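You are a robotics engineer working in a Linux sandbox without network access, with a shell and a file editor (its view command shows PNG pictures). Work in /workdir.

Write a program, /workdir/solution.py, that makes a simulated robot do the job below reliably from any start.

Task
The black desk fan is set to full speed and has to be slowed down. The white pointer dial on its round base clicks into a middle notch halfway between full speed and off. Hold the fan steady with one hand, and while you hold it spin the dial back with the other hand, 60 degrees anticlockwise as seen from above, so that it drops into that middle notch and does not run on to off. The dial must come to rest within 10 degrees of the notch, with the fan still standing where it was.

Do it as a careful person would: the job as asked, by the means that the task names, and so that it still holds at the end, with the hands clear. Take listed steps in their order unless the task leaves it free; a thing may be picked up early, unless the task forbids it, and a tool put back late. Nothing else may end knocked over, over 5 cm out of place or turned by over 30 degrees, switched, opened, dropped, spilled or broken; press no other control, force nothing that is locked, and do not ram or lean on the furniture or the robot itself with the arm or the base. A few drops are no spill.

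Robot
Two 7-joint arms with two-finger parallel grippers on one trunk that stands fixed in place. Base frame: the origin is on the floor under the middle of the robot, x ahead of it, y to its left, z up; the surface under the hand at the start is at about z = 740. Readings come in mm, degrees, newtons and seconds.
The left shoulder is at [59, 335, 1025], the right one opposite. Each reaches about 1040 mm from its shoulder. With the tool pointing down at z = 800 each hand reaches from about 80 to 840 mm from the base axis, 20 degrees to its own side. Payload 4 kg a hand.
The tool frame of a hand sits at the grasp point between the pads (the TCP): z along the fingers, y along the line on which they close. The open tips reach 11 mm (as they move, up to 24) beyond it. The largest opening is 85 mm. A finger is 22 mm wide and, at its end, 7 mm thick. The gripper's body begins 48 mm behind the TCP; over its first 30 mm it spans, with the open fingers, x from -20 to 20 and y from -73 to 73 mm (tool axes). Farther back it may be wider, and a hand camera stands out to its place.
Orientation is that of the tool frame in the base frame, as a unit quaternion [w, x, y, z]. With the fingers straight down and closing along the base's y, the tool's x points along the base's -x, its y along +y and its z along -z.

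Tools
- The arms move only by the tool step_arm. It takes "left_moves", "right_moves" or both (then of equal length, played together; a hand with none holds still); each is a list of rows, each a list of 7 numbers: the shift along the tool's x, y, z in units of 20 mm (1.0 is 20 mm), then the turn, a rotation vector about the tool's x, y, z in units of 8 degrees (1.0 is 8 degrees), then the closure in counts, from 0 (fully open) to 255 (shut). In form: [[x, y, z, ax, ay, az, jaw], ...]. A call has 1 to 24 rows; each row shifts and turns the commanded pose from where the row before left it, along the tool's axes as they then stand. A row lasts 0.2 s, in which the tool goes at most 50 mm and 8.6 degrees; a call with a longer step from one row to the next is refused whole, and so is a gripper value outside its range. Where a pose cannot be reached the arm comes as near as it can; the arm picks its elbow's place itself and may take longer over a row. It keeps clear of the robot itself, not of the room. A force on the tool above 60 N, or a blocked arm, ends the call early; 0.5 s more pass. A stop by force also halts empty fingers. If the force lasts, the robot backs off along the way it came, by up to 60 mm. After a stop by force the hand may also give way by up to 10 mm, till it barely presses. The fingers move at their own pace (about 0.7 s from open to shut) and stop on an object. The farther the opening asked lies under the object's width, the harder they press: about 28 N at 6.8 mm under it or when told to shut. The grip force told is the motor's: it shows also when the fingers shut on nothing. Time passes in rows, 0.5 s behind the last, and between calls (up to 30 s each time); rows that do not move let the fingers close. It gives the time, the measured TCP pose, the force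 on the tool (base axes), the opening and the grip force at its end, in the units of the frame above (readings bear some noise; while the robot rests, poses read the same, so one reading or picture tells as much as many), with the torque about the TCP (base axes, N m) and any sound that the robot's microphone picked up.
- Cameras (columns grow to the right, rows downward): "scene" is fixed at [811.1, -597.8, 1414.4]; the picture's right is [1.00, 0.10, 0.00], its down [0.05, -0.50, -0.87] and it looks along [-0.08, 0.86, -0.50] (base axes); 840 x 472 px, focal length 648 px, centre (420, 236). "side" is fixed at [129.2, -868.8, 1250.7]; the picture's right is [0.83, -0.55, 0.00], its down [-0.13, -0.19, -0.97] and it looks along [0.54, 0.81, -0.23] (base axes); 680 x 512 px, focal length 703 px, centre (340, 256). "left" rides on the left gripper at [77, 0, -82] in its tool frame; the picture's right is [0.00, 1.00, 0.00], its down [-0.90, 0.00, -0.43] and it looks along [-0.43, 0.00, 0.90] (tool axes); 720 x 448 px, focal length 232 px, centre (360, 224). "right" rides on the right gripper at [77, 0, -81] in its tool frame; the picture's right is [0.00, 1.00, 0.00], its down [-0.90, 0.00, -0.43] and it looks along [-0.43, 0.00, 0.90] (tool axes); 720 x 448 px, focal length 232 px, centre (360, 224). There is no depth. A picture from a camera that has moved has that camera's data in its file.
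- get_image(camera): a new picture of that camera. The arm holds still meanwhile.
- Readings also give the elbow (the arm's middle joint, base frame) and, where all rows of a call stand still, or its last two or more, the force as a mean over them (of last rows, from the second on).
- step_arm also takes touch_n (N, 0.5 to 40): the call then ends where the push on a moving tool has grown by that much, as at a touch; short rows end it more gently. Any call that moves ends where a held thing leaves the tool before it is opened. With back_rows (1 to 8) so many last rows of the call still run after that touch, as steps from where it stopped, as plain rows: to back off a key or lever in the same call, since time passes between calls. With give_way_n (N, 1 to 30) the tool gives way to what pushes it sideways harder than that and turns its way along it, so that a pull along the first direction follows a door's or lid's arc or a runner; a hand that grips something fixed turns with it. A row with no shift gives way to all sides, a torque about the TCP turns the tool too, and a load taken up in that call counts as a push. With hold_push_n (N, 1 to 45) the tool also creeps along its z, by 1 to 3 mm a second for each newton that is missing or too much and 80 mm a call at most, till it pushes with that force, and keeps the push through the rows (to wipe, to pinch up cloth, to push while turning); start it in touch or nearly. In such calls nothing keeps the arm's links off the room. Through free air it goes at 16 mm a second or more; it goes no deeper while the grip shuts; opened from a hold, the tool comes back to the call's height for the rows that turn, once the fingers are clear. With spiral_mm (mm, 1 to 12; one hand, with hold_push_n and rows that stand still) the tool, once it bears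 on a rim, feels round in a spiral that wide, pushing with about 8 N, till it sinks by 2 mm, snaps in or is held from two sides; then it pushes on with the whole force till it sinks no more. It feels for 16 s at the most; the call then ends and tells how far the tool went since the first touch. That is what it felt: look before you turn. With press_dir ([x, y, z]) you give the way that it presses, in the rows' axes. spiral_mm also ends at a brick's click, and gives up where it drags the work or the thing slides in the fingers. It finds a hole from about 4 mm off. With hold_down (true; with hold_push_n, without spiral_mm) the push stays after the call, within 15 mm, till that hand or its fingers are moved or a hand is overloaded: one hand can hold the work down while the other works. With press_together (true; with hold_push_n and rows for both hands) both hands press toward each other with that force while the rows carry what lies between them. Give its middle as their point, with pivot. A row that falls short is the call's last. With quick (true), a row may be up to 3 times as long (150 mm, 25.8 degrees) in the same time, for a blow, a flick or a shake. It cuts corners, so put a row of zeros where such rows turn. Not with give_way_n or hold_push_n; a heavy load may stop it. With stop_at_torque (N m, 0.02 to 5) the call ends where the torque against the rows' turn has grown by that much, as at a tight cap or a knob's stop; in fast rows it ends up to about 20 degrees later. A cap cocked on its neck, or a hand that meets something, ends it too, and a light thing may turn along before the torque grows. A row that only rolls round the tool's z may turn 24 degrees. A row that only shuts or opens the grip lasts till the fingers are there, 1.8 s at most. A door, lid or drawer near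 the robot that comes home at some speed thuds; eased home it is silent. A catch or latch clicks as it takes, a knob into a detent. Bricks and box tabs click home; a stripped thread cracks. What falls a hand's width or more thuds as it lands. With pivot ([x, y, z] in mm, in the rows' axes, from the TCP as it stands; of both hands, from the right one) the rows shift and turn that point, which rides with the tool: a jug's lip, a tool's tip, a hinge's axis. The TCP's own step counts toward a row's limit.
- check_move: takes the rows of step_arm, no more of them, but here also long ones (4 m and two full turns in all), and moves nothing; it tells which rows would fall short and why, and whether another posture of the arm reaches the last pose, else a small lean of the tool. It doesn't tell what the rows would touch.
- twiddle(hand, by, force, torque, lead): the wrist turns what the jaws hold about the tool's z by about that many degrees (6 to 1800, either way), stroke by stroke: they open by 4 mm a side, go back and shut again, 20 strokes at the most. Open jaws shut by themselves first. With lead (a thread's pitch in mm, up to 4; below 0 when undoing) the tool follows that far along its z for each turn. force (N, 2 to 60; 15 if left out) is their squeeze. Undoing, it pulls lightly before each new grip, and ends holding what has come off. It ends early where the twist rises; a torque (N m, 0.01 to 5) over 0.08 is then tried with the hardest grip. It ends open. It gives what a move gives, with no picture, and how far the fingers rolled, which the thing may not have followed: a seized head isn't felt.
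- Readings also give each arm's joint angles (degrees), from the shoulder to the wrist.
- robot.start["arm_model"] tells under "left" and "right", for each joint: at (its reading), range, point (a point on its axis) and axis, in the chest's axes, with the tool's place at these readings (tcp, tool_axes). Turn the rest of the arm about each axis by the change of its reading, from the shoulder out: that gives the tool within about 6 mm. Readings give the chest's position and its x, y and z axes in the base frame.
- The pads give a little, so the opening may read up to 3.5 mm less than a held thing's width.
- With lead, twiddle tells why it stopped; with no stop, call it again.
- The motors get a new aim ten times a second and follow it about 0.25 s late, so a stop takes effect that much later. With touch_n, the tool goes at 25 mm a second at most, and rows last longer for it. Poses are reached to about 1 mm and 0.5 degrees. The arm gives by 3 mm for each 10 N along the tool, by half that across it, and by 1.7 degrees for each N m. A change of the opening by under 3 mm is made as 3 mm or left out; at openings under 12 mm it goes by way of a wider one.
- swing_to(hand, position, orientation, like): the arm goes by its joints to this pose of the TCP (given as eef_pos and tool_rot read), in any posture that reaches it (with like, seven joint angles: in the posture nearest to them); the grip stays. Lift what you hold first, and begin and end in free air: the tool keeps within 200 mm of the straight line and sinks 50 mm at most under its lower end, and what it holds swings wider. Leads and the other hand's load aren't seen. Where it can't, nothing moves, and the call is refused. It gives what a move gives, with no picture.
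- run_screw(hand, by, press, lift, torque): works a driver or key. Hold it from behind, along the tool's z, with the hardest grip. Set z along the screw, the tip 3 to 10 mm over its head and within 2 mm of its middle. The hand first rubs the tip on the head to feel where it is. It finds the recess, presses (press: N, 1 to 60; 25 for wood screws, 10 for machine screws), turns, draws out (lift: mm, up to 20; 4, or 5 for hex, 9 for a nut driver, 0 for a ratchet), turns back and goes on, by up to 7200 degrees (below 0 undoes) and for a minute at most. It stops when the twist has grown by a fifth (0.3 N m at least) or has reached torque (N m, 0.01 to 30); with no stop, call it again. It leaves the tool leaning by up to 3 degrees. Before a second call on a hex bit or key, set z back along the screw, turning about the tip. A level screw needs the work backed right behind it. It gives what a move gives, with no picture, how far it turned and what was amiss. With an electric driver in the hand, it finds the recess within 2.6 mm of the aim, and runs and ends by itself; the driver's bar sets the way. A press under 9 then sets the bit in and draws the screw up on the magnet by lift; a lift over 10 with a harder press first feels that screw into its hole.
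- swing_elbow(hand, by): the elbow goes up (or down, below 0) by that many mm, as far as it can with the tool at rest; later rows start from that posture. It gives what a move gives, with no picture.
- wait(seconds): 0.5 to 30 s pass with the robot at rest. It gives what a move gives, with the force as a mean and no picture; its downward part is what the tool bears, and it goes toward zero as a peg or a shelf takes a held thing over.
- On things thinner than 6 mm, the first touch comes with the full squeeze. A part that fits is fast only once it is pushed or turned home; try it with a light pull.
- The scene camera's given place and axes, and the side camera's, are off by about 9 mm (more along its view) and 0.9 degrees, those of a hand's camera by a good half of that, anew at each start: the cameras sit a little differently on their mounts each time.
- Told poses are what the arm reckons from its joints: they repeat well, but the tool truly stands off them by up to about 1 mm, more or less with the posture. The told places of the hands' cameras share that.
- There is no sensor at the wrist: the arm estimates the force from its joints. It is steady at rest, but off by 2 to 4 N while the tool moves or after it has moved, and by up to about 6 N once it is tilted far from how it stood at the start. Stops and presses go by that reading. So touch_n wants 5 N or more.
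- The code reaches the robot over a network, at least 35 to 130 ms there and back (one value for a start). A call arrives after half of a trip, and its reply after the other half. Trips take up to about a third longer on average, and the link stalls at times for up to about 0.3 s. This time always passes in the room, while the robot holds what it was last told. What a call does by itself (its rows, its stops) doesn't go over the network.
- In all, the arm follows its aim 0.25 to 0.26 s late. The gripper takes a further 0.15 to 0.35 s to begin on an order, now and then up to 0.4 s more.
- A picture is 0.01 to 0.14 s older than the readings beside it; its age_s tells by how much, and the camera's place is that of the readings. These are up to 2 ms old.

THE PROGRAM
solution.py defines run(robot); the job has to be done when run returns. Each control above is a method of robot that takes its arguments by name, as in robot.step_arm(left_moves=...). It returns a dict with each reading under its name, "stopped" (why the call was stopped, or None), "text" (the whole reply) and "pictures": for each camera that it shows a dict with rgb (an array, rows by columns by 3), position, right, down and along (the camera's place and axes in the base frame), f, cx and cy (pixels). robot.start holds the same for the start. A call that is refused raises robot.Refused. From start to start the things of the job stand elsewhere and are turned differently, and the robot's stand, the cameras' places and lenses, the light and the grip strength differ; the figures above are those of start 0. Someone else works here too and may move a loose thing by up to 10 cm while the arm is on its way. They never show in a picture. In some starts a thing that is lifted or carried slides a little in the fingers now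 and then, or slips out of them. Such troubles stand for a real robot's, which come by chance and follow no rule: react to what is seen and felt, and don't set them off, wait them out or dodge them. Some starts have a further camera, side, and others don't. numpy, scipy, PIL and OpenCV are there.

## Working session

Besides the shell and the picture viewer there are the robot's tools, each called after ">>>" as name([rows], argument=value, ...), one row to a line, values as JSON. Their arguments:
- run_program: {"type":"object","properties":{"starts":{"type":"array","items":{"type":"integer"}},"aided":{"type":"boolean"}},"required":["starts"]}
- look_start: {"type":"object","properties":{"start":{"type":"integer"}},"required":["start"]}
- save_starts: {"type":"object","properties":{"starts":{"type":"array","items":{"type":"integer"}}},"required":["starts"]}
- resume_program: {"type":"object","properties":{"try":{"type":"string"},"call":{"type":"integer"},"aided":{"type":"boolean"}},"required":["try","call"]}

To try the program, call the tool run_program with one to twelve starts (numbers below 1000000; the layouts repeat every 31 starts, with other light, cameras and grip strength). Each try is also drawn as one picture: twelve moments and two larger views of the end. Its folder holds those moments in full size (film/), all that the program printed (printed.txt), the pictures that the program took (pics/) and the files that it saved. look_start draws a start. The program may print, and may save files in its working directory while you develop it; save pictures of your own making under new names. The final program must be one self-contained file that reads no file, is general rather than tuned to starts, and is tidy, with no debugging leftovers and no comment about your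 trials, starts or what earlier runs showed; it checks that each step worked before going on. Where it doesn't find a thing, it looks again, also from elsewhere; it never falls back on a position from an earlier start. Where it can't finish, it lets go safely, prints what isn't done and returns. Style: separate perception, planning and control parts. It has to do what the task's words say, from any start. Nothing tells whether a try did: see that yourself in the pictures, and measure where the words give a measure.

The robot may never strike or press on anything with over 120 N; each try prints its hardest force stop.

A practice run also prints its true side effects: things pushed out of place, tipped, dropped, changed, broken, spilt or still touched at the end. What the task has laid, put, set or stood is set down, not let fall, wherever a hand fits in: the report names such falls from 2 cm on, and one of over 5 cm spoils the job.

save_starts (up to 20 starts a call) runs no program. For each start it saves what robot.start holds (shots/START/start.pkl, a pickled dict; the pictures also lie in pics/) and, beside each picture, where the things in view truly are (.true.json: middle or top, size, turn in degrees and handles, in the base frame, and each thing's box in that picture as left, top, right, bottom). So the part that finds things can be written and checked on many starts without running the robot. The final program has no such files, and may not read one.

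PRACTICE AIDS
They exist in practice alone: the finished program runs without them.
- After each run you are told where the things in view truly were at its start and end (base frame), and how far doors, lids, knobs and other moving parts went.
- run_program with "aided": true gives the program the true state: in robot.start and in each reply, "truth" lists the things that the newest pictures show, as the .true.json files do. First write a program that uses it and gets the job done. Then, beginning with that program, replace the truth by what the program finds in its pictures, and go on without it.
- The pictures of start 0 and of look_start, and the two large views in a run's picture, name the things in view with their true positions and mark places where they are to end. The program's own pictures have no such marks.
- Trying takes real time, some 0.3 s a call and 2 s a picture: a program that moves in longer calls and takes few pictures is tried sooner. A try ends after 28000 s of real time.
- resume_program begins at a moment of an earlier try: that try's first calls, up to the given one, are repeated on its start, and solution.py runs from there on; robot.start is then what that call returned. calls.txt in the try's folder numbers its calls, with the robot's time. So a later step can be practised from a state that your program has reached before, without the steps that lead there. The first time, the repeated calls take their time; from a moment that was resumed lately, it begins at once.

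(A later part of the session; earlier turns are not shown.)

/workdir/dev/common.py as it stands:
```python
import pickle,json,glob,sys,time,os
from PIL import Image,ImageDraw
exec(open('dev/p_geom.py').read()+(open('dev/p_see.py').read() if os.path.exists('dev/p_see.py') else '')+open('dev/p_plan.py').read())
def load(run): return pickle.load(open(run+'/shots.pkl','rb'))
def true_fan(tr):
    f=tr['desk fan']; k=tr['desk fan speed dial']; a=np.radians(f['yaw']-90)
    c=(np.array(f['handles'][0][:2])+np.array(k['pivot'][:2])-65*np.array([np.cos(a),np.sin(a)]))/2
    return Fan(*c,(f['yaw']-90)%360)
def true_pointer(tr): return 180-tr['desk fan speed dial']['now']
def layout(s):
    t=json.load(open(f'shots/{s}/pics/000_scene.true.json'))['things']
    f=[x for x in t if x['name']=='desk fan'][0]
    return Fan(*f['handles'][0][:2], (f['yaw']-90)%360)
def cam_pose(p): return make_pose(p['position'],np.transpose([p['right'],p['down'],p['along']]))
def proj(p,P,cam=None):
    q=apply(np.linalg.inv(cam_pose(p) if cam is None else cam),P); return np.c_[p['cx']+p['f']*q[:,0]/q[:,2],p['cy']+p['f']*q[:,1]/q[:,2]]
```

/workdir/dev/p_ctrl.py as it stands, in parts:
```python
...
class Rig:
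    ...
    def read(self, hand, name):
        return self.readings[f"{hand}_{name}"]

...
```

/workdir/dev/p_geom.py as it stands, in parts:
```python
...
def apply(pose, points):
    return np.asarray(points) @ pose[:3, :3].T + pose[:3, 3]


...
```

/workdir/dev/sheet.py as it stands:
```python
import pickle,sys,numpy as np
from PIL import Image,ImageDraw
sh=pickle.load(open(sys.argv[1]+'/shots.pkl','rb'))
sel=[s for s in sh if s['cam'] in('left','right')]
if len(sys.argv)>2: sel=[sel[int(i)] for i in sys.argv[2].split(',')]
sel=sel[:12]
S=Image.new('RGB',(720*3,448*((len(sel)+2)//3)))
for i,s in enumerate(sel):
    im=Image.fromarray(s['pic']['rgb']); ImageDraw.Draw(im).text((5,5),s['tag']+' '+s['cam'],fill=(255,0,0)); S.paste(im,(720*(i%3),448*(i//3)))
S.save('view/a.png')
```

>>> run_program(starts=[30,3,22,6,21,5,15,18,24,28], aided=true)

```text
start 30: the program ran to its end; ended at 109 s after 62 calls; force stops 0; side effects: none; picture: runs/010_start30/film.png
truly, at the start (base frame, mm): desk fan middle [714.0, 122.0, 939.0], turned -39.0 degrees; desk fan speed dial middle [670.0, 67.0, 787.0], turned to 120.0 degrees (shut 0.0, open 120.0); desk fan vanes middle [688.0, 89.0, 1005.0], turned to 46596.1 degrees (shut 0.0, open 180.0); dusty fan vane middle [403.0, -330.0, 742.0], turned -92.0 degrees; rust-spotted fan vane middle [539.0, -330.0, 742.0], turned -89.0 degrees; plain brown fan vane middle [660.0, -330.0, 742.0], turned -90.0 degrees
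truly, at the end (base frame, mm): desk fan middle [714.0, 122.0, 939.0], turned -39.0 degrees; desk fan speed dial middle [670.0, 68.0, 787.0], turned to 59.9 degrees (shut 0.0, open 120.0); plain brown fan vane middle [660.0, -330.0, 742.0], turned -90.0 degrees; rust-spotted fan vane middle [539.0, -330.0, 742.0], turned -89.0 degrees; desk fan cord middle [890.0, -30.0, 782.0]; desk fan vanes middle [688.0, 90.0, 1005.0], turned to 481073.7 degrees (shut 0.0, open 180.0); desk fan plug middle [937.0, -130.0, 930.0], turned -90.0 degrees; dusty fan vane middle [403.0, -330.0, 742.0], turned -92.0 degrees
truly, parts that move: desk fan speed dial turns from 0 (shut) to 120 (open) degrees: 120 at the start, 58.5 to 120 on the way, 59.9 at the end; desk fan vanes turns from 0 (shut) to 180 (open) degrees: 46596.1 at the start, 46596.1 to 481074 on the way, 481074 at the end
The dial is in the middle notch, and the hands are clear.
lowest elbow 1089.8 plans 1 clicks 1

start 3: the program ran to its end; ended at 112 s after 61 calls; force stops 0; side effects: none; picture: runs/010_start3/film.png
truly, at the start (base frame, mm): desk fan middle [731.0, 101.0, 939.0], turned -79.0 degrees; desk fan speed dial middle [662.0, 87.0, 787.0], turned to 120.0 degrees (shut 0.0, open 120.0); desk fan vanes middle [690.0, 93.0, 1005.0], turned to 48450.9 degrees (shut 0.0, open 180.0); dusty fan vane middle [453.0, -380.0, 742.0], turned -92.0 degrees; rust-spotted fan vane middle [589.0, -380.0, 742.0], turned -89.0 degrees
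truly, at the end (base frame, mm): desk fan middle [730.0, 101.0, 939.0], turned -79.0 degrees; desk fan speed dial middle [661.0, 87.0, 787.0], turned to 59.9 degrees (shut 0.0, open 120.0); desk fan vanes middle [689.0, 93.0, 1005.0], turned to 496186.7 degrees (shut 0.0, open 180.0); rust-spotted fan vane middle [589.0, -380.0, 742.0], turned -89.0 degrees; dusty fan vane middle [453.0, -380.0, 742.0], turned -92.0 degrees; desk fan cord middle [881.0, -90.0, 787.0]; plain brown fan vane middle [710.0, -380.0, 742.0], turned -90.0 degrees
truly, parts that move: desk fan speed dial turns from 0 (shut) to 120 (open) degrees: 120 at the start, 59.8 to 120 on the way, 59.9 at the end; desk fan vanes turns from 0 (shut) to 180 (open) degrees: 48450.9 at the start, 48450.9 to 496187 on the way, 496187 at the end
The dial is in the middle notch, and the hands are clear.
lowest elbow 1010.1 plans 1 clicks 1

start 22: the program ran to its end; ended at 114 s after 68 calls; force stops 0; side effects: none; picture: runs/010_start22/film.png
truly, at the start (base frame, mm): desk fan middle [860.0, 43.0, 939.0], turned -172.0 degrees; desk fan speed dial middle [850.0, 112.0, 787.0], turned to 120.0 degrees (shut 0.0, open 120.0); dusty fan vane middle [453.0, -380.0, 742.0], turned -92.0 degrees; rust-spotted fan vane middle [589.0, -380.0, 742.0], turned -89.0 degrees; plain brown fan vane middle [710.0, -380.0, 742.0], turned -90.0 degrees; desk fan cord middle [867.0, -90.0, 794.0]; desk fan vanes middle [854.0, 84.0, 1005.0], turned to 47818.6 degrees (shut 0.0, open 180.0)
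truly, at the end (base frame, mm): desk fan middle [859.0, 42.0, 939.0], turned -174.0 degrees; desk fan speed dial middle [852.0, 112.0, 787.0], turned to 59.9 degrees (shut 0.0, open 120.0); desk fan cord middle [866.0, -88.0, 795.0]; desk fan plug middle [987.0, -180.0, 930.0], turned -90.0 degrees; desk fan vanes middle [855.0, 84.0, 1005.0], turned to 462159.0 degrees (shut 0.0, open 180.0); plain brown fan vane middle [710.0, -380.0, 742.0], turned -90.0 degrees; rust-spotted fan vane middle [589.0, -380.0, 742.0], turned -89.0 degrees; dusty fan vane middle [453.0, -380.0, 742.0], turned -92.0 degrees
truly, parts that move: desk fan speed dial turns from 0 (shut) to 120 (open) degrees: 120 at the start, 59.4 to 120 on the way, 59.9 at the end; desk fan vanes turns from 0 (shut) to 180 (open) degrees: 47818.6 at the start, 47818.6 to 462159 on the way, 462159 at the end
The dial is in the middle notch, and the hands are clear.
lowest elbow 1032.0 plans 1 clicks 1

start 6: the program ran to its end; ended at 108 s after 63 calls; force stops 0; side effects: none; picture: runs/010_start6/film.png
truly, at the start (base frame, mm): desk fan middle [699.0, 155.0, 939.0], turned 7.0 degrees; desk fan speed dial middle [707.0, 85.0, 787.0], turned to 120.0 degrees (shut 0.0, open 120.0); desk fan vanes middle [704.0, 113.0, 1005.0], turned to 47987.2 degrees (shut 0.0, open 180.0); rust-spotted fan vane middle [589.0, -330.0, 742.0], turned -89.0 degrees; dusty fan vane middle [453.0, -330.0, 742.0], turned -92.0 degrees; plain brown fan vane middle [710.0, -330.0, 742.0], turned -90.0 degrees; desk fan cord middle [896.0, 20.0, 810.0]
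truly, at the end (base frame, mm): desk fan middle [698.0, 155.0, 939.0], turned 7.0 degrees; desk fan speed dial middle [707.0, 86.0, 787.0], turned to 60.0 degrees (shut 0.0, open 120.0); plain brown fan vane middle [710.0, -330.0, 742.0], turned -90.0 degrees; desk fan cord middle [894.0, 21.0, 811.0]; rust-spotted fan vane middle [589.0, -330.0, 742.0], turned -89.0 degrees; desk fan plug middle [987.0, -130.0, 930.0], turned -90.0 degrees; desk fan vanes middle [703.0, 114.0, 1005.0], turned to 479201.8 degrees (shut 0.0, open 180.0); dusty fan vane middle [453.0, -330.0, 742.0], turned -92.0 degrees
truly, parts that move: desk fan speed dial turns from 0 (shut) to 120 (open) degrees: 120 at the start, 59.9 to 120 on the way, 60 at the end; desk fan vanes turns from 0 (shut) to 180 (open) degrees: 47987.2 at the start, 47987.2 to 479202 on the way, 479202 at the end
The dial is in the middle notch, and the hands are clear.
lowest elbow 1028.0 plans 1 clicks 1

start 21: the program ran to its end; ended at 109 s after 61 calls; force stops 0; side effects: none; picture: runs/010_start21/film.png
truly, at the start (base frame, mm): desk fan middle [727.0, 139.0, 939.0], turned -11.0 degrees; desk fan speed dial middle [714.0, 70.0, 787.0], turned to 120.0 degrees (shut 0.0, open 120.0); desk fan vanes middle [719.0, 98.0, 1005.0], turned to 46385.3 degrees (shut 0.0, open 180.0); dusty fan vane middle [403.0, -330.0, 742.0], turned -92.0 degrees; rust-spotted fan vane middle [539.0, -330.0, 742.0], turned -89.0 degrees; plain brown fan vane middle [660.0, -330.0, 742.0], turned -90.0 degrees
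truly, at the end (base frame, mm): desk fan middle [726.0, 139.0, 939.0], turned -10.0 degrees; desk fan speed dial middle [713.0, 70.0, 787.0], turned to 60.2 degrees (shut 0.0, open 120.0); plain brown fan vane middle [660.0, -330.0, 742.0], turned -90.0 degrees; desk fan plug middle [937.0, -130.0, 930.0], turned -90.0 degrees; desk fan cord middle [903.0, 3.0, 795.0]; rust-spotted fan vane middle [539.0, -330.0, 742.0], turned -89.0 degrees; desk fan vanes middle [719.0, 98.0, 1005.0], turned to 482035.2 degrees (shut 0.0, open 180.0); dusty fan vane middle [403.0, -330.0, 742.0], turned -92.0 degrees
truly, parts that move: desk fan speed dial turns from 0 (shut) to 120 (open) degrees: 120 at the start, 60.2 to 120 on the way, 60.2 at the end; desk fan vanes turns from 0 (shut) to 180 (open) degrees: 46385.3 at the start, 46385.3 to 482035 on the way, 482035 at the end
The dial is in the middle notch, and the hands are clear.
lowest elbow 1030.1 plans 1 clicks 1

start 5: the program ran to its end; ended at 111 s after 63 calls; force stops 0; side effects: none; picture: runs/010_start5/film.png
truly, at the start (base frame, mm): desk fan middle [775.0, 27.0, 939.0], turned -141.0 degrees; desk fan speed dial middle [731.0, 82.0, 787.0], turned to 120.0 degrees (shut 0.0, open 120.0); desk fan vanes middle [749.0, 60.0, 1005.0], turned to 48956.7 degrees (shut 0.0, open 180.0); dusty fan vane middle [453.0, -430.0, 742.0], turned -92.0 degrees
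truly, at the end (base frame, mm): desk fan middle [775.0, 27.0, 939.0], turned -141.0 degrees; desk fan speed dial middle [731.0, 81.0, 787.0], turned to 60.2 degrees (shut 0.0, open 120.0); desk fan cord middle [835.0, -137.0, 808.0]; desk fan vanes middle [749.0, 59.0, 1005.0], turned to 481955.2 degrees (shut 0.0, open 180.0); plain brown fan vane middle [710.0, -430.0, 742.0], turned -90.0 degrees; desk fan plug middle [987.0, -230.0, 930.0], turned -90.0 degrees
truly, parts that move: desk fan speed dial turns from 0 (shut) to 120 (open) degrees: 120 at the start, 60.2 to 120 on the way, 60.2 at the end; desk fan vanes turns from 0 (shut) to 180 (open) degrees: 48956.7 at the start, 48956.7 to 481955 on the way, 481955 at the end
The dial is in the middle notch, and the hands are clear.
lowest elbow 1065.1 plans 1 clicks 1

start 15: the program ran to its end; ended at 108 s after 63 calls; force stops 0; side effects: none; picture: runs/010_start15/film.png
truly, at the start (base frame, mm): desk fan middle [846.0, 56.0, 939.0], turned -116.0 degrees; desk fan speed dial middle [783.0, 87.0, 787.0], turned to 120.0 degrees (shut 0.0, open 120.0); dusty fan vane middle [453.0, -380.0, 742.0], turned -92.0 degrees; rust-spotted fan vane middle [589.0, -380.0, 742.0], turned -89.0 degrees; plain brown fan vane middle [710.0, -380.0, 742.0], turned -90.0 degrees; desk fan vanes middle [809.0, 74.0, 1005.0], turned to 47776.4 degrees (shut 0.0, open 180.0)
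truly, at the end (base frame, mm): desk fan middle [846.0, 56.0, 939.0], turned -117.0 degrees; desk fan speed dial middle [784.0, 87.0, 787.0], turned to 59.9 degrees (shut 0.0, open 120.0); desk fan cord middle [913.0, -121.0, 777.0]; desk fan plug middle [987.0, -180.0, 930.0], turned -90.0 degrees; desk fan vanes middle [809.0, 75.0, 1005.0], turned to 467091.0 degrees (shut 0.0, open 180.0); plain brown fan vane middle [710.0, -380.0, 742.0], turned -90.0 degrees; rust-spotted fan vane middle [589.0, -380.0, 742.0], turned -89.0 degrees; dusty fan vane middle [453.0, -380.0, 742.0], turned -92.0 degrees
truly, parts that move: desk fan speed dial turns from 0 (shut) to 120 (open) degrees: 120 at the start, 59.6 to 120 on the way, 59.9 at the end; desk fan vanes turns from 0 (shut) to 180 (open) degrees: 47776.4 at the start, 47776.4 to 467091 on the way, 467091 at the end
The dial is in the middle notch, and the hands are clear.
lowest elbow 1036.0 plans 1 clicks 1

start 18: the program ran to its end; ended at 108 s after 66 calls; force stops 0; side effects: none; picture: runs/010_start18/film.png
truly, at the start (base frame, mm): desk fan middle [802.0, 31.0, 939.0], turned 15.0 degrees; desk fan speed dial middle [820.0, -37.0, 787.0], turned to 120.0 degrees (shut 0.0, open 120.0); dusty fan vane middle [503.0, -380.0, 742.0], turned -92.0 degrees; rust-spotted fan vane middle [639.0, -380.0, 742.0], turned -89.0 degrees; desk fan vanes middle [813.0, -10.0, 1005.0], turned to 47565.7 degrees (shut 0.0, open 180.0); plain brown fan vane middle [760.0, -380.0, 742.0], turned -90.0 degrees
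truly, at the end (base frame, mm): desk fan middle [802.0, 33.0, 939.0], turned 11.0 degrees; desk fan speed dial middle [816.0, -36.0, 787.0], turned to 59.7 degrees (shut 0.0, open 120.0); plain brown fan vane middle [760.0, -380.0, 742.0], turned -90.0 degrees; rust-spotted fan vane middle [639.0, -380.0, 742.0], turned -89.0 degrees; desk fan vanes middle [810.0, -8.0, 1005.0], turned to 448963.1 degrees (shut 0.0, open 180.0); dusty fan vane middle [503.0, -380.0, 742.0], turned -92.0 degrees; desk fan plug middle [1037.0, -180.0, 930.0], turned -90.0 degrees; desk fan cord middle [988.0, -50.0, 799.0]
truly, parts that move: desk fan speed dial turns from 0 (shut) to 120 (open) degrees: 120 at the start, 59.2 to 120 on the way, 59.7 at the end; desk fan vanes turns from 0 (shut) to 180 (open) degrees: 47565.7 at the start, 47565.7 to 448963 on the way, 448963 at the end
The dial is in the middle notch, and the hands are clear.
lowest elbow 1022.1 plans 1 clicks 1

start 24: the program ran to its end; ended at 112 s after 67 calls; force stops 0; side effects: none; picture: runs/010_start24/film.png
truly, at the start (base frame, mm): desk fan middle [744.0, 145.0, 939.0], turned 12.0 degrees; desk fan speed dial middle [758.0, 76.0, 787.0], turned to 120.0 degrees (shut 0.0, open 120.0); desk fan vanes middle [752.0, 104.0, 1005.0], turned to 47776.4 degrees (shut 0.0, open 180.0); dusty fan vane middle [453.0, -330.0, 742.0], turned -92.0 degrees; rust-spotted fan vane middle [589.0, -330.0, 742.0], turned -89.0 degrees
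truly, at the end (base frame, mm): desk fan middle [744.0, 145.0, 939.0], turned 11.0 degrees; desk fan speed dial middle [758.0, 76.0, 787.0], turned to 60.0 degrees (shut 0.0, open 120.0); plain brown fan vane middle [710.0, -330.0, 742.0], turned -90.0 degrees; rust-spotted fan vane middle [589.0, -330.0, 742.0], turned -89.0 degrees; desk fan cord middle [925.0, 22.0, 805.0]; desk fan plug middle [987.0, -130.0, 930.0], turned -90.0 degrees; desk fan vanes middle [752.0, 104.0, 1005.0], turned to 467757.8 degrees (shut 0.0, open 180.0); dusty fan vane middle [453.0, -330.0, 742.0], turned -92.0 degrees
truly, parts that move: desk fan speed dial turns from 0 (shut) to 120 (open) degrees: 120 at the start, 59.9 to 120 on the way, 60 at the end; desk fan vanes turns from 0 (shut) to 180 (open) degrees: 47776.4 at the start, 47776.4 to 467758 on the way, 467758 at the end
The dial is in the middle notch, and the hands are clear.
lowest elbow 1050.0 plans 1 clicks 1

start 28: the program ran to its end; ended at 108 s after 62 calls; force stops 0; side effects: none; picture: runs/010_start28/film.png
truly, at the start (base frame, mm): desk fan middle [776.0, 89.0, 939.0], turned -69.0 degrees; desk fan speed dial middle [710.0, 64.0, 787.0], turned to 120.0 degrees (shut 0.0, open 120.0); desk fan vanes middle [737.0, 74.0, 1005.0], turned to 47987.2 degrees (shut 0.0, open 180.0); dusty fan vane middle [503.0, -380.0, 742.0], turned -92.0 degrees; rust-spotted fan vane middle [639.0, -380.0, 742.0], turned -89.0 degrees
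truly, at the end (base frame, mm): desk fan middle [776.0, 89.0, 939.0], turned -70.0 degrees; desk fan speed dial middle [710.0, 65.0, 787.0], turned to 59.7 degrees (shut 0.0, open 120.0); desk fan vanes middle [736.0, 75.0, 1005.0], turned to 480081.7 degrees (shut 0.0, open 180.0); rust-spotted fan vane middle [639.0, -380.0, 742.0], turned -89.0 degrees; dusty fan vane middle [503.0, -380.0, 742.0], turned -92.0 degrees; plain brown fan vane middle [760.0, -380.0, 742.0], turned -90.0 degrees; desk fan cord middle [938.0, -93.0, 784.0]; desk fan plug middle [1037.0, -180.0, 930.0], turned -90.0 degrees
truly, parts that move: desk fan speed dial turns from 0 (shut) to 120 (open) degrees: 120 at the start, 59.2 to 120 on the way, 59.7 at the end; desk fan vanes turns from 0 (shut) to 180 (open) degrees: 47987.2 at the start, 47987.2 to 480082 on the way, 480082 at the end
The dial is in the middle notch, and the hands are clear.
lowest elbow 979.9 plans 1 clicks 1
```

```bash
cd /workdir; python - <<'E'
import pickle
sh=pickle.load(open('runs/010_start22/shots.pkl','rb'))
print([(i,s['tag'],s['cam']) for i,s in enumerate(sh)])
E
python dev/sheet.py runs/010_start22 0,1,2,3,6,7,9,11,13,14,15,16
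```

```text
[(0, 'get_ready', 'left'), (1, 'get_ready', 'right'), (2, 'search', 'left'), (3, 'search', 'right'), (4, 'search', 'left'), (5, 'search', 'right'), (6, 'search', 'left'), (7, 'search', 'right'), (8, 'go_in_col', 'left'), (9, 'go_in_col', 'right'), (10, 'go_in_col', 'left'), (11, 'go_in_col', 'right'), (12, 'go_in_col', 'left'), (13, 'go_in_col', 'right'), (14, 'go_in_dial', 'left'), (15, 'go_in_dial', 'left'), (16, 'go_in_dial', 'left'), (17, 'turn_dial', 'right'), (18, 'turn_dial', 'left'), (19, 'turn_dial', 'left'), (20, 'turn_dial', 'left'), (21, 'turn_dial', 'left'), (22, 'turn_dial', 'left')]
```

View /workdir/view/a.png

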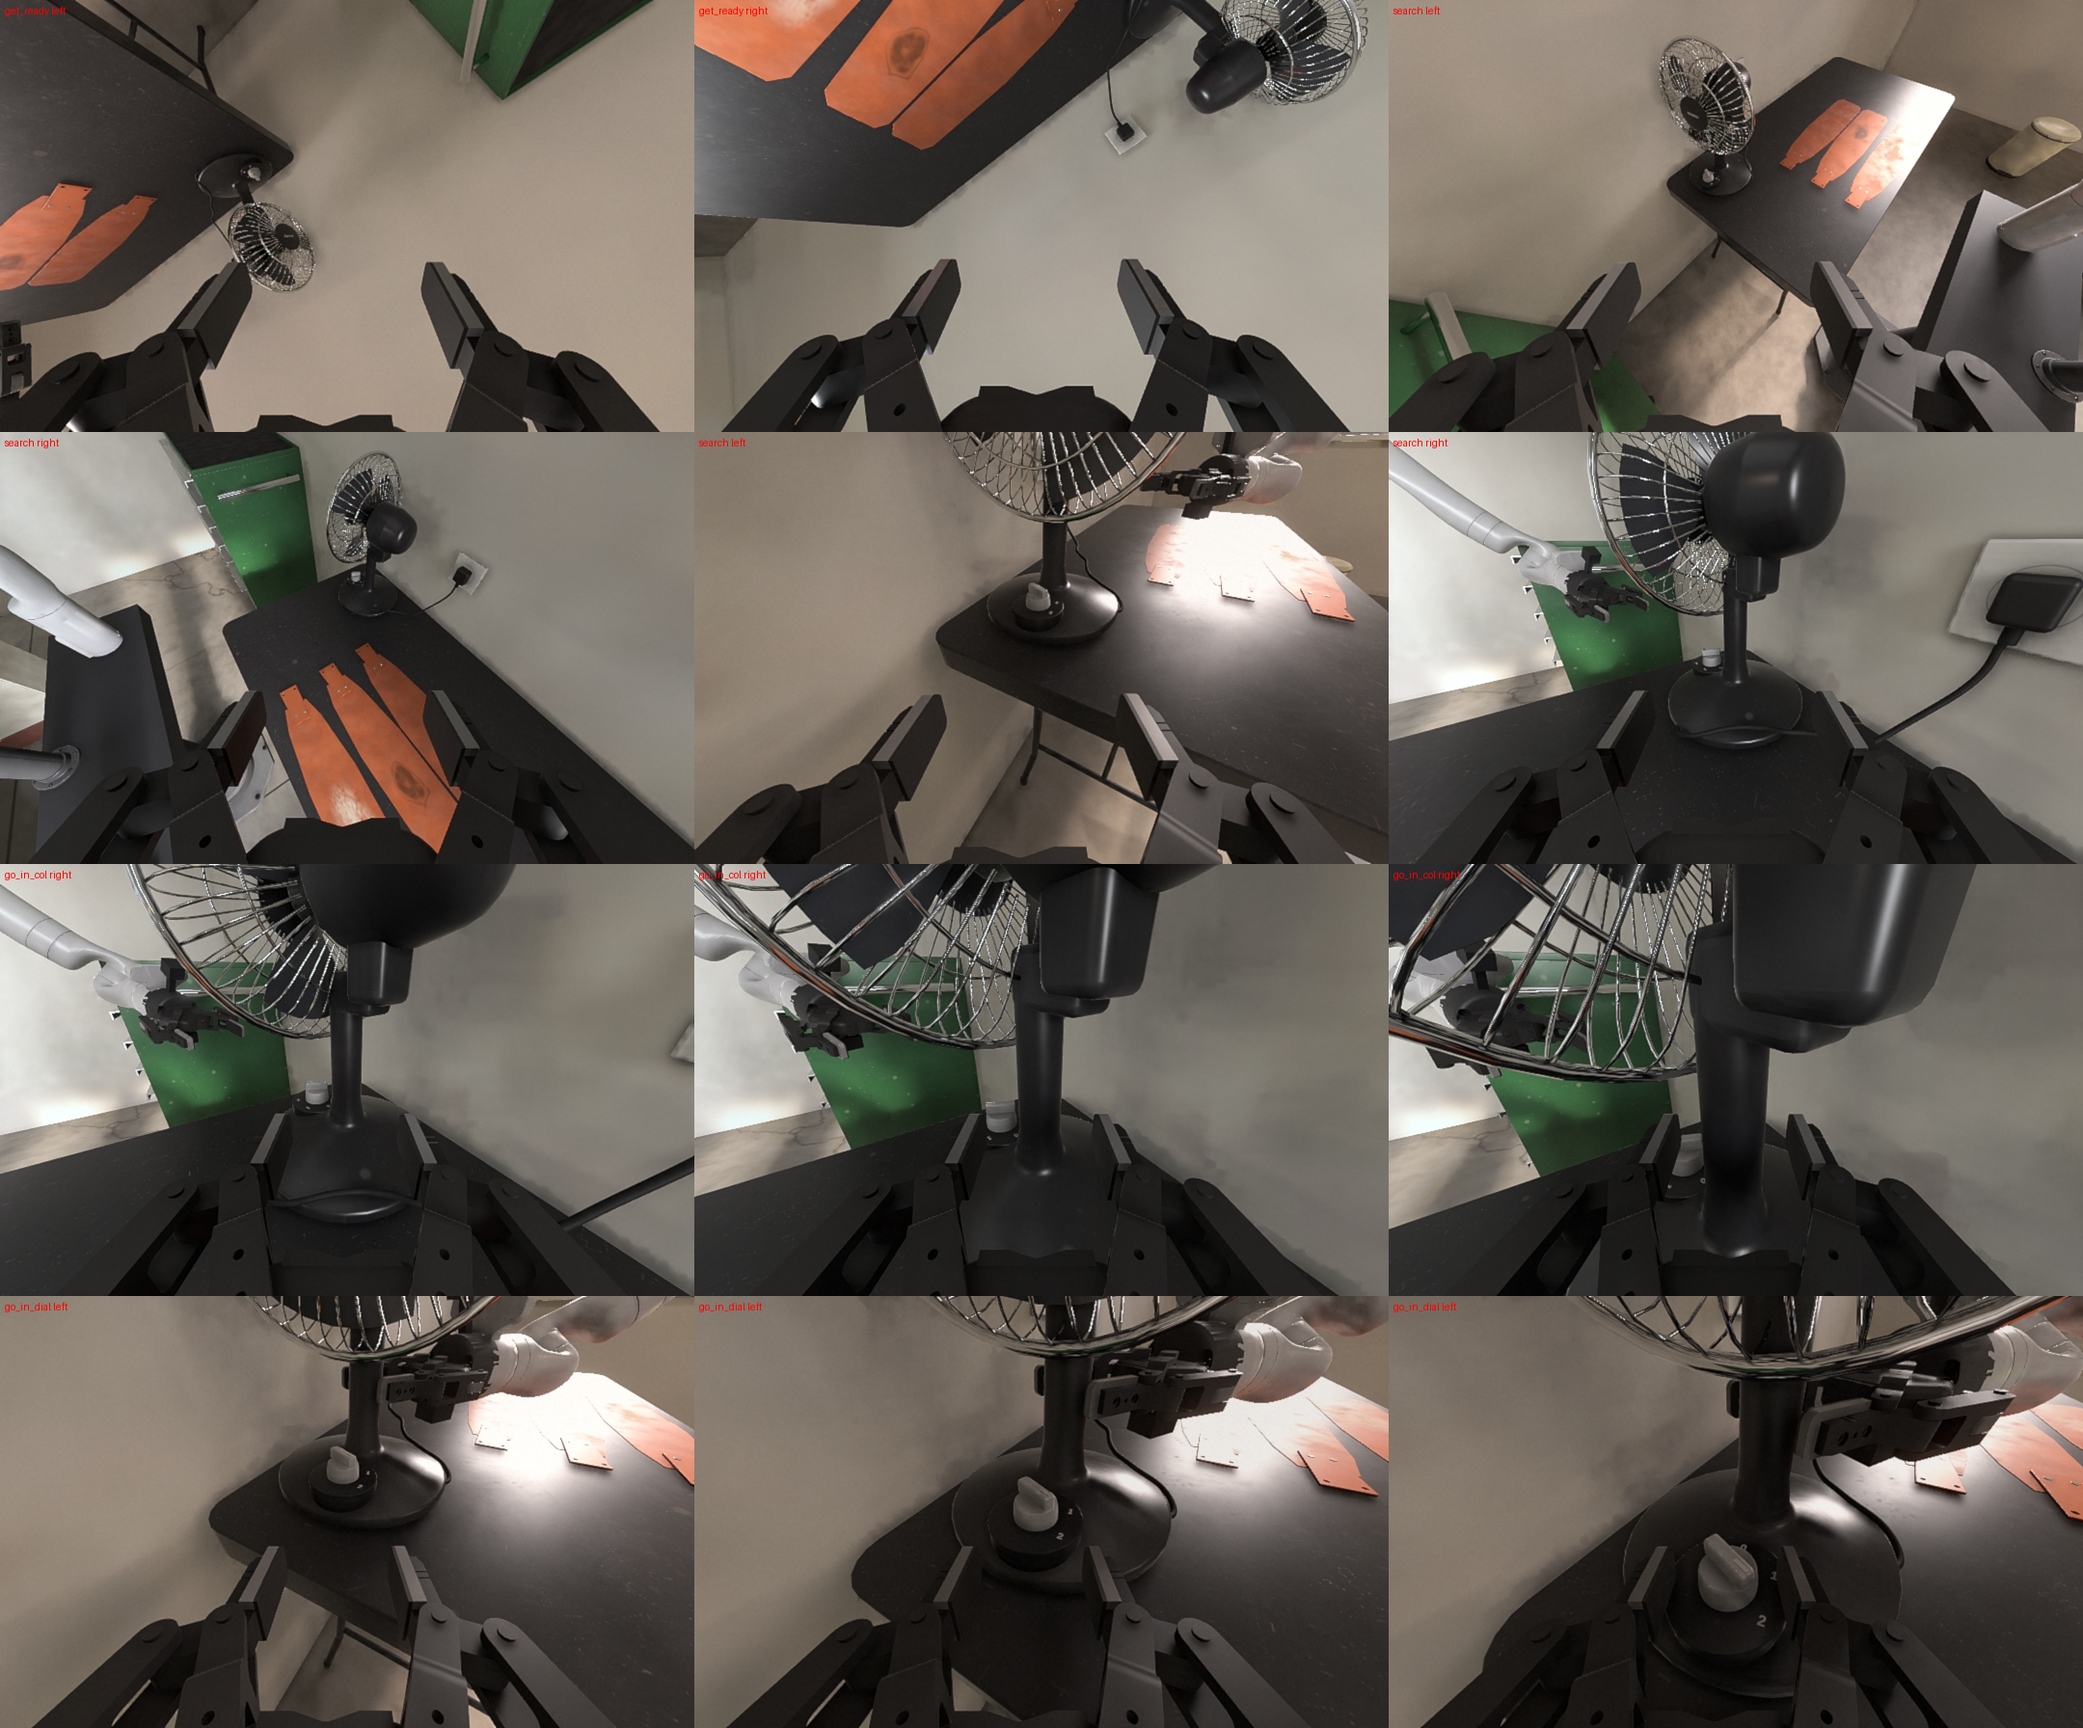

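```bash
cd /workdir; cat > dev/zoomdial.py <<'E'
exec(open('dev/common.py').read())
runs=sorted(glob.glob('runs/010_*'))
S=Image.new('RGB',(400*5,400*4))
for i,r in enumerate(runs):
    sh=[s for s in load(r) if s['tag']=='turn_dial']
    for j,s in enumerate((sh[2],sh[-1])):
        f=true_fan(s['truth']); u=proj(s['pic'],apply(f.pose,[[65,0,45]]))[0].astype(int)
        im=Image.fromarray(s['pic']['rgb']).crop((u[0]-80,u[1]-80,u[0]+80,u[1]+80)).resize((400,400),Image.BICUBIC)
        ImageDraw.Draw(im).text((5,5),r[9:]+' %.0f'%true_pointer(s['truth']),fill=(255,0,0))
        S.paste(im,(400*(i%5),400*(2*(i//5)+j)))
S.save('view/b.png')
E
python dev/zoomdial.py
```

```text
(no output)
```

View /workdir/view/b.png

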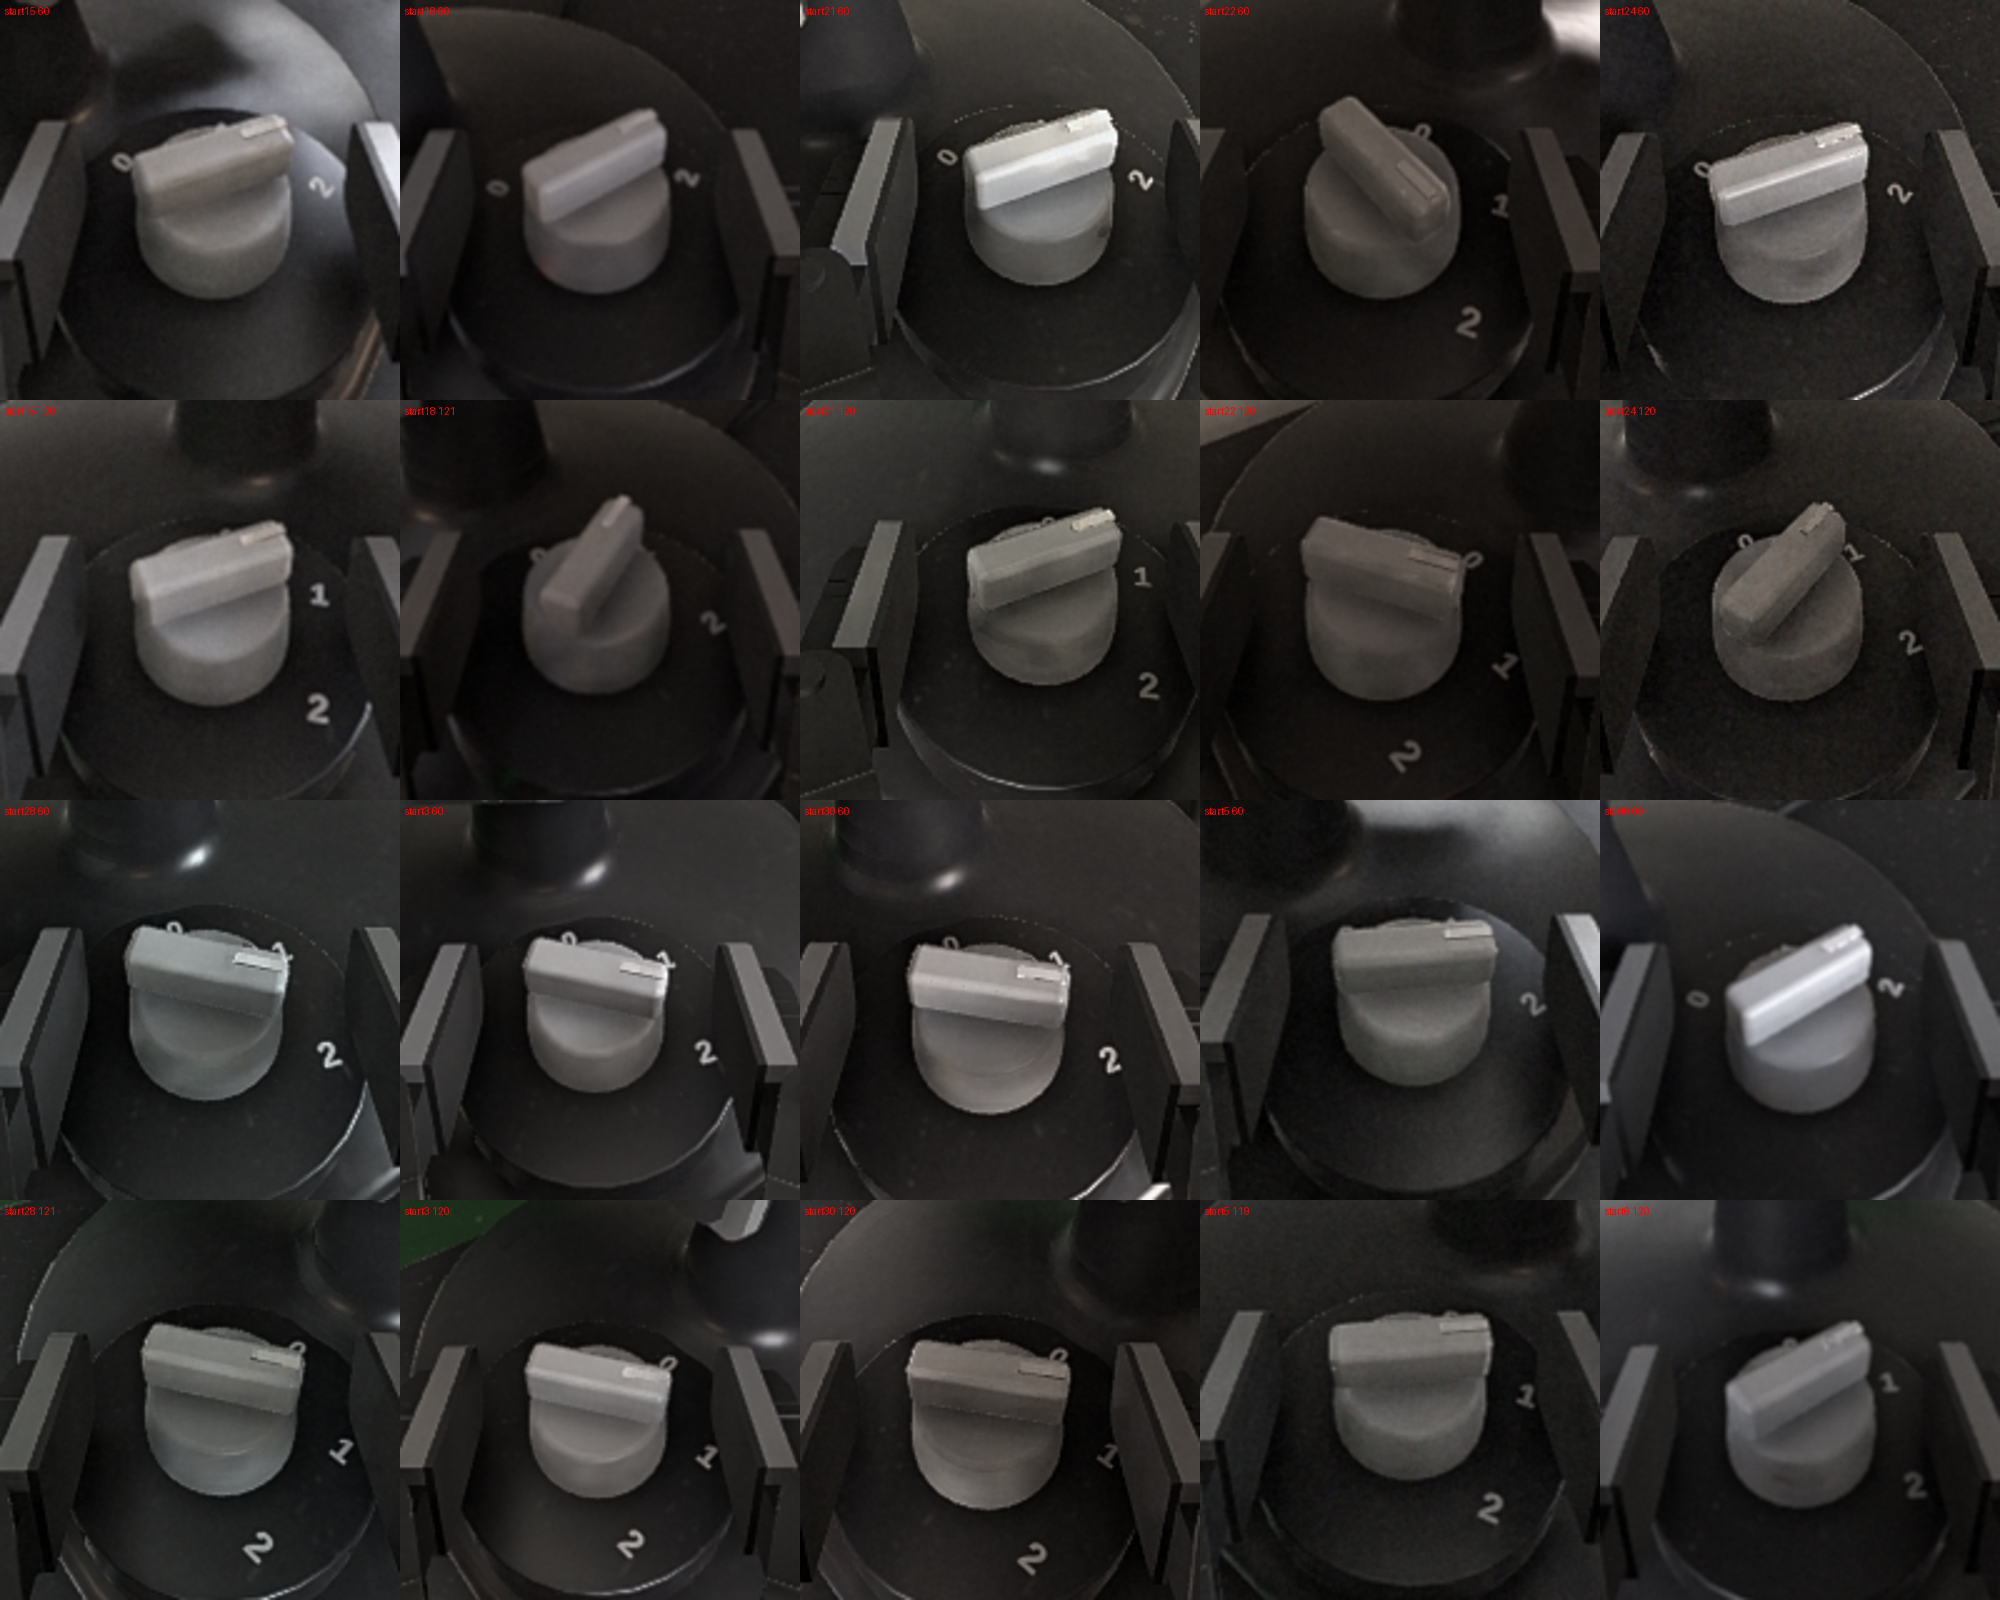

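```bash
cd /workdir; cat > dev/zoomfing.py <<'E'
exec(open('dev/common.py').read())
runs=sorted(glob.glob('runs/00[789]_*')+glob.glob('runs/010_*'))
pics=[s for r in runs for s in load(r) if s['tag']=='get_ready']
print(len(pics), sorted({round(s['pic']['f']) for s in pics}), {(s['pic']['cx'],s['pic']['cy'],s['pic']['rgb'].shape) for s in pics})
M=np.array([np.linalg.inv(s['tool'])@cam_pose(s['pic']) for s in pics]); print(M[:,:3,3].mean(0),M[:,:3,3].std(0)); E=Rotation.from_matrix(M[:,:3,:3]).as_euler('xyz',degrees=True); print(E.mean(0),E.std(0))
S=Image.new('RGB',(360*6,130*14))
for i,s in enumerate(pics[:84]):
    S.paste(Image.fromarray(s['pic']['rgb'][188:]).resize((360,130)),(360*(i%6),130*(i//6)))
S.save('view/b.png')
s=load('runs/010_start22')[1]
im=Image.fromarray(np.uint8(255*(s['pic']['rgb']/255.)**.6)).crop((340,240,720,448)).resize((1900,1040),Image.BICUBIC)
d=ImageDraw.Draw(im)
for u in range(340,720,20): d.text(((u-340)*5,0),str(u),fill=(255,0,0)); d.line([(u-340)*5,0,(u-340)*5,8],fill=(255,0,0))
for v in range(240,448,20): d.text((0,(v-240)*5),str(v),fill=(255,0,0)); d.line([0,(v-240)*5,8,(v-240)*5],fill=(255,0,0))
im.save('view/c.png'); print(s['pic']['f'])
E
python dev/zoomfing.py
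```

```text
64 [232] {(360.0, 224.0, (448, 720, 3))}
[ 76.85046701   0.10708133 -81.50345324] [0.71905701 0.64829342 0.88968272]
[-2.54789208e+01  1.00113618e-02  8.99510528e+01] [0.08131252 0.09727454 0.0676061 ]
232.0
```

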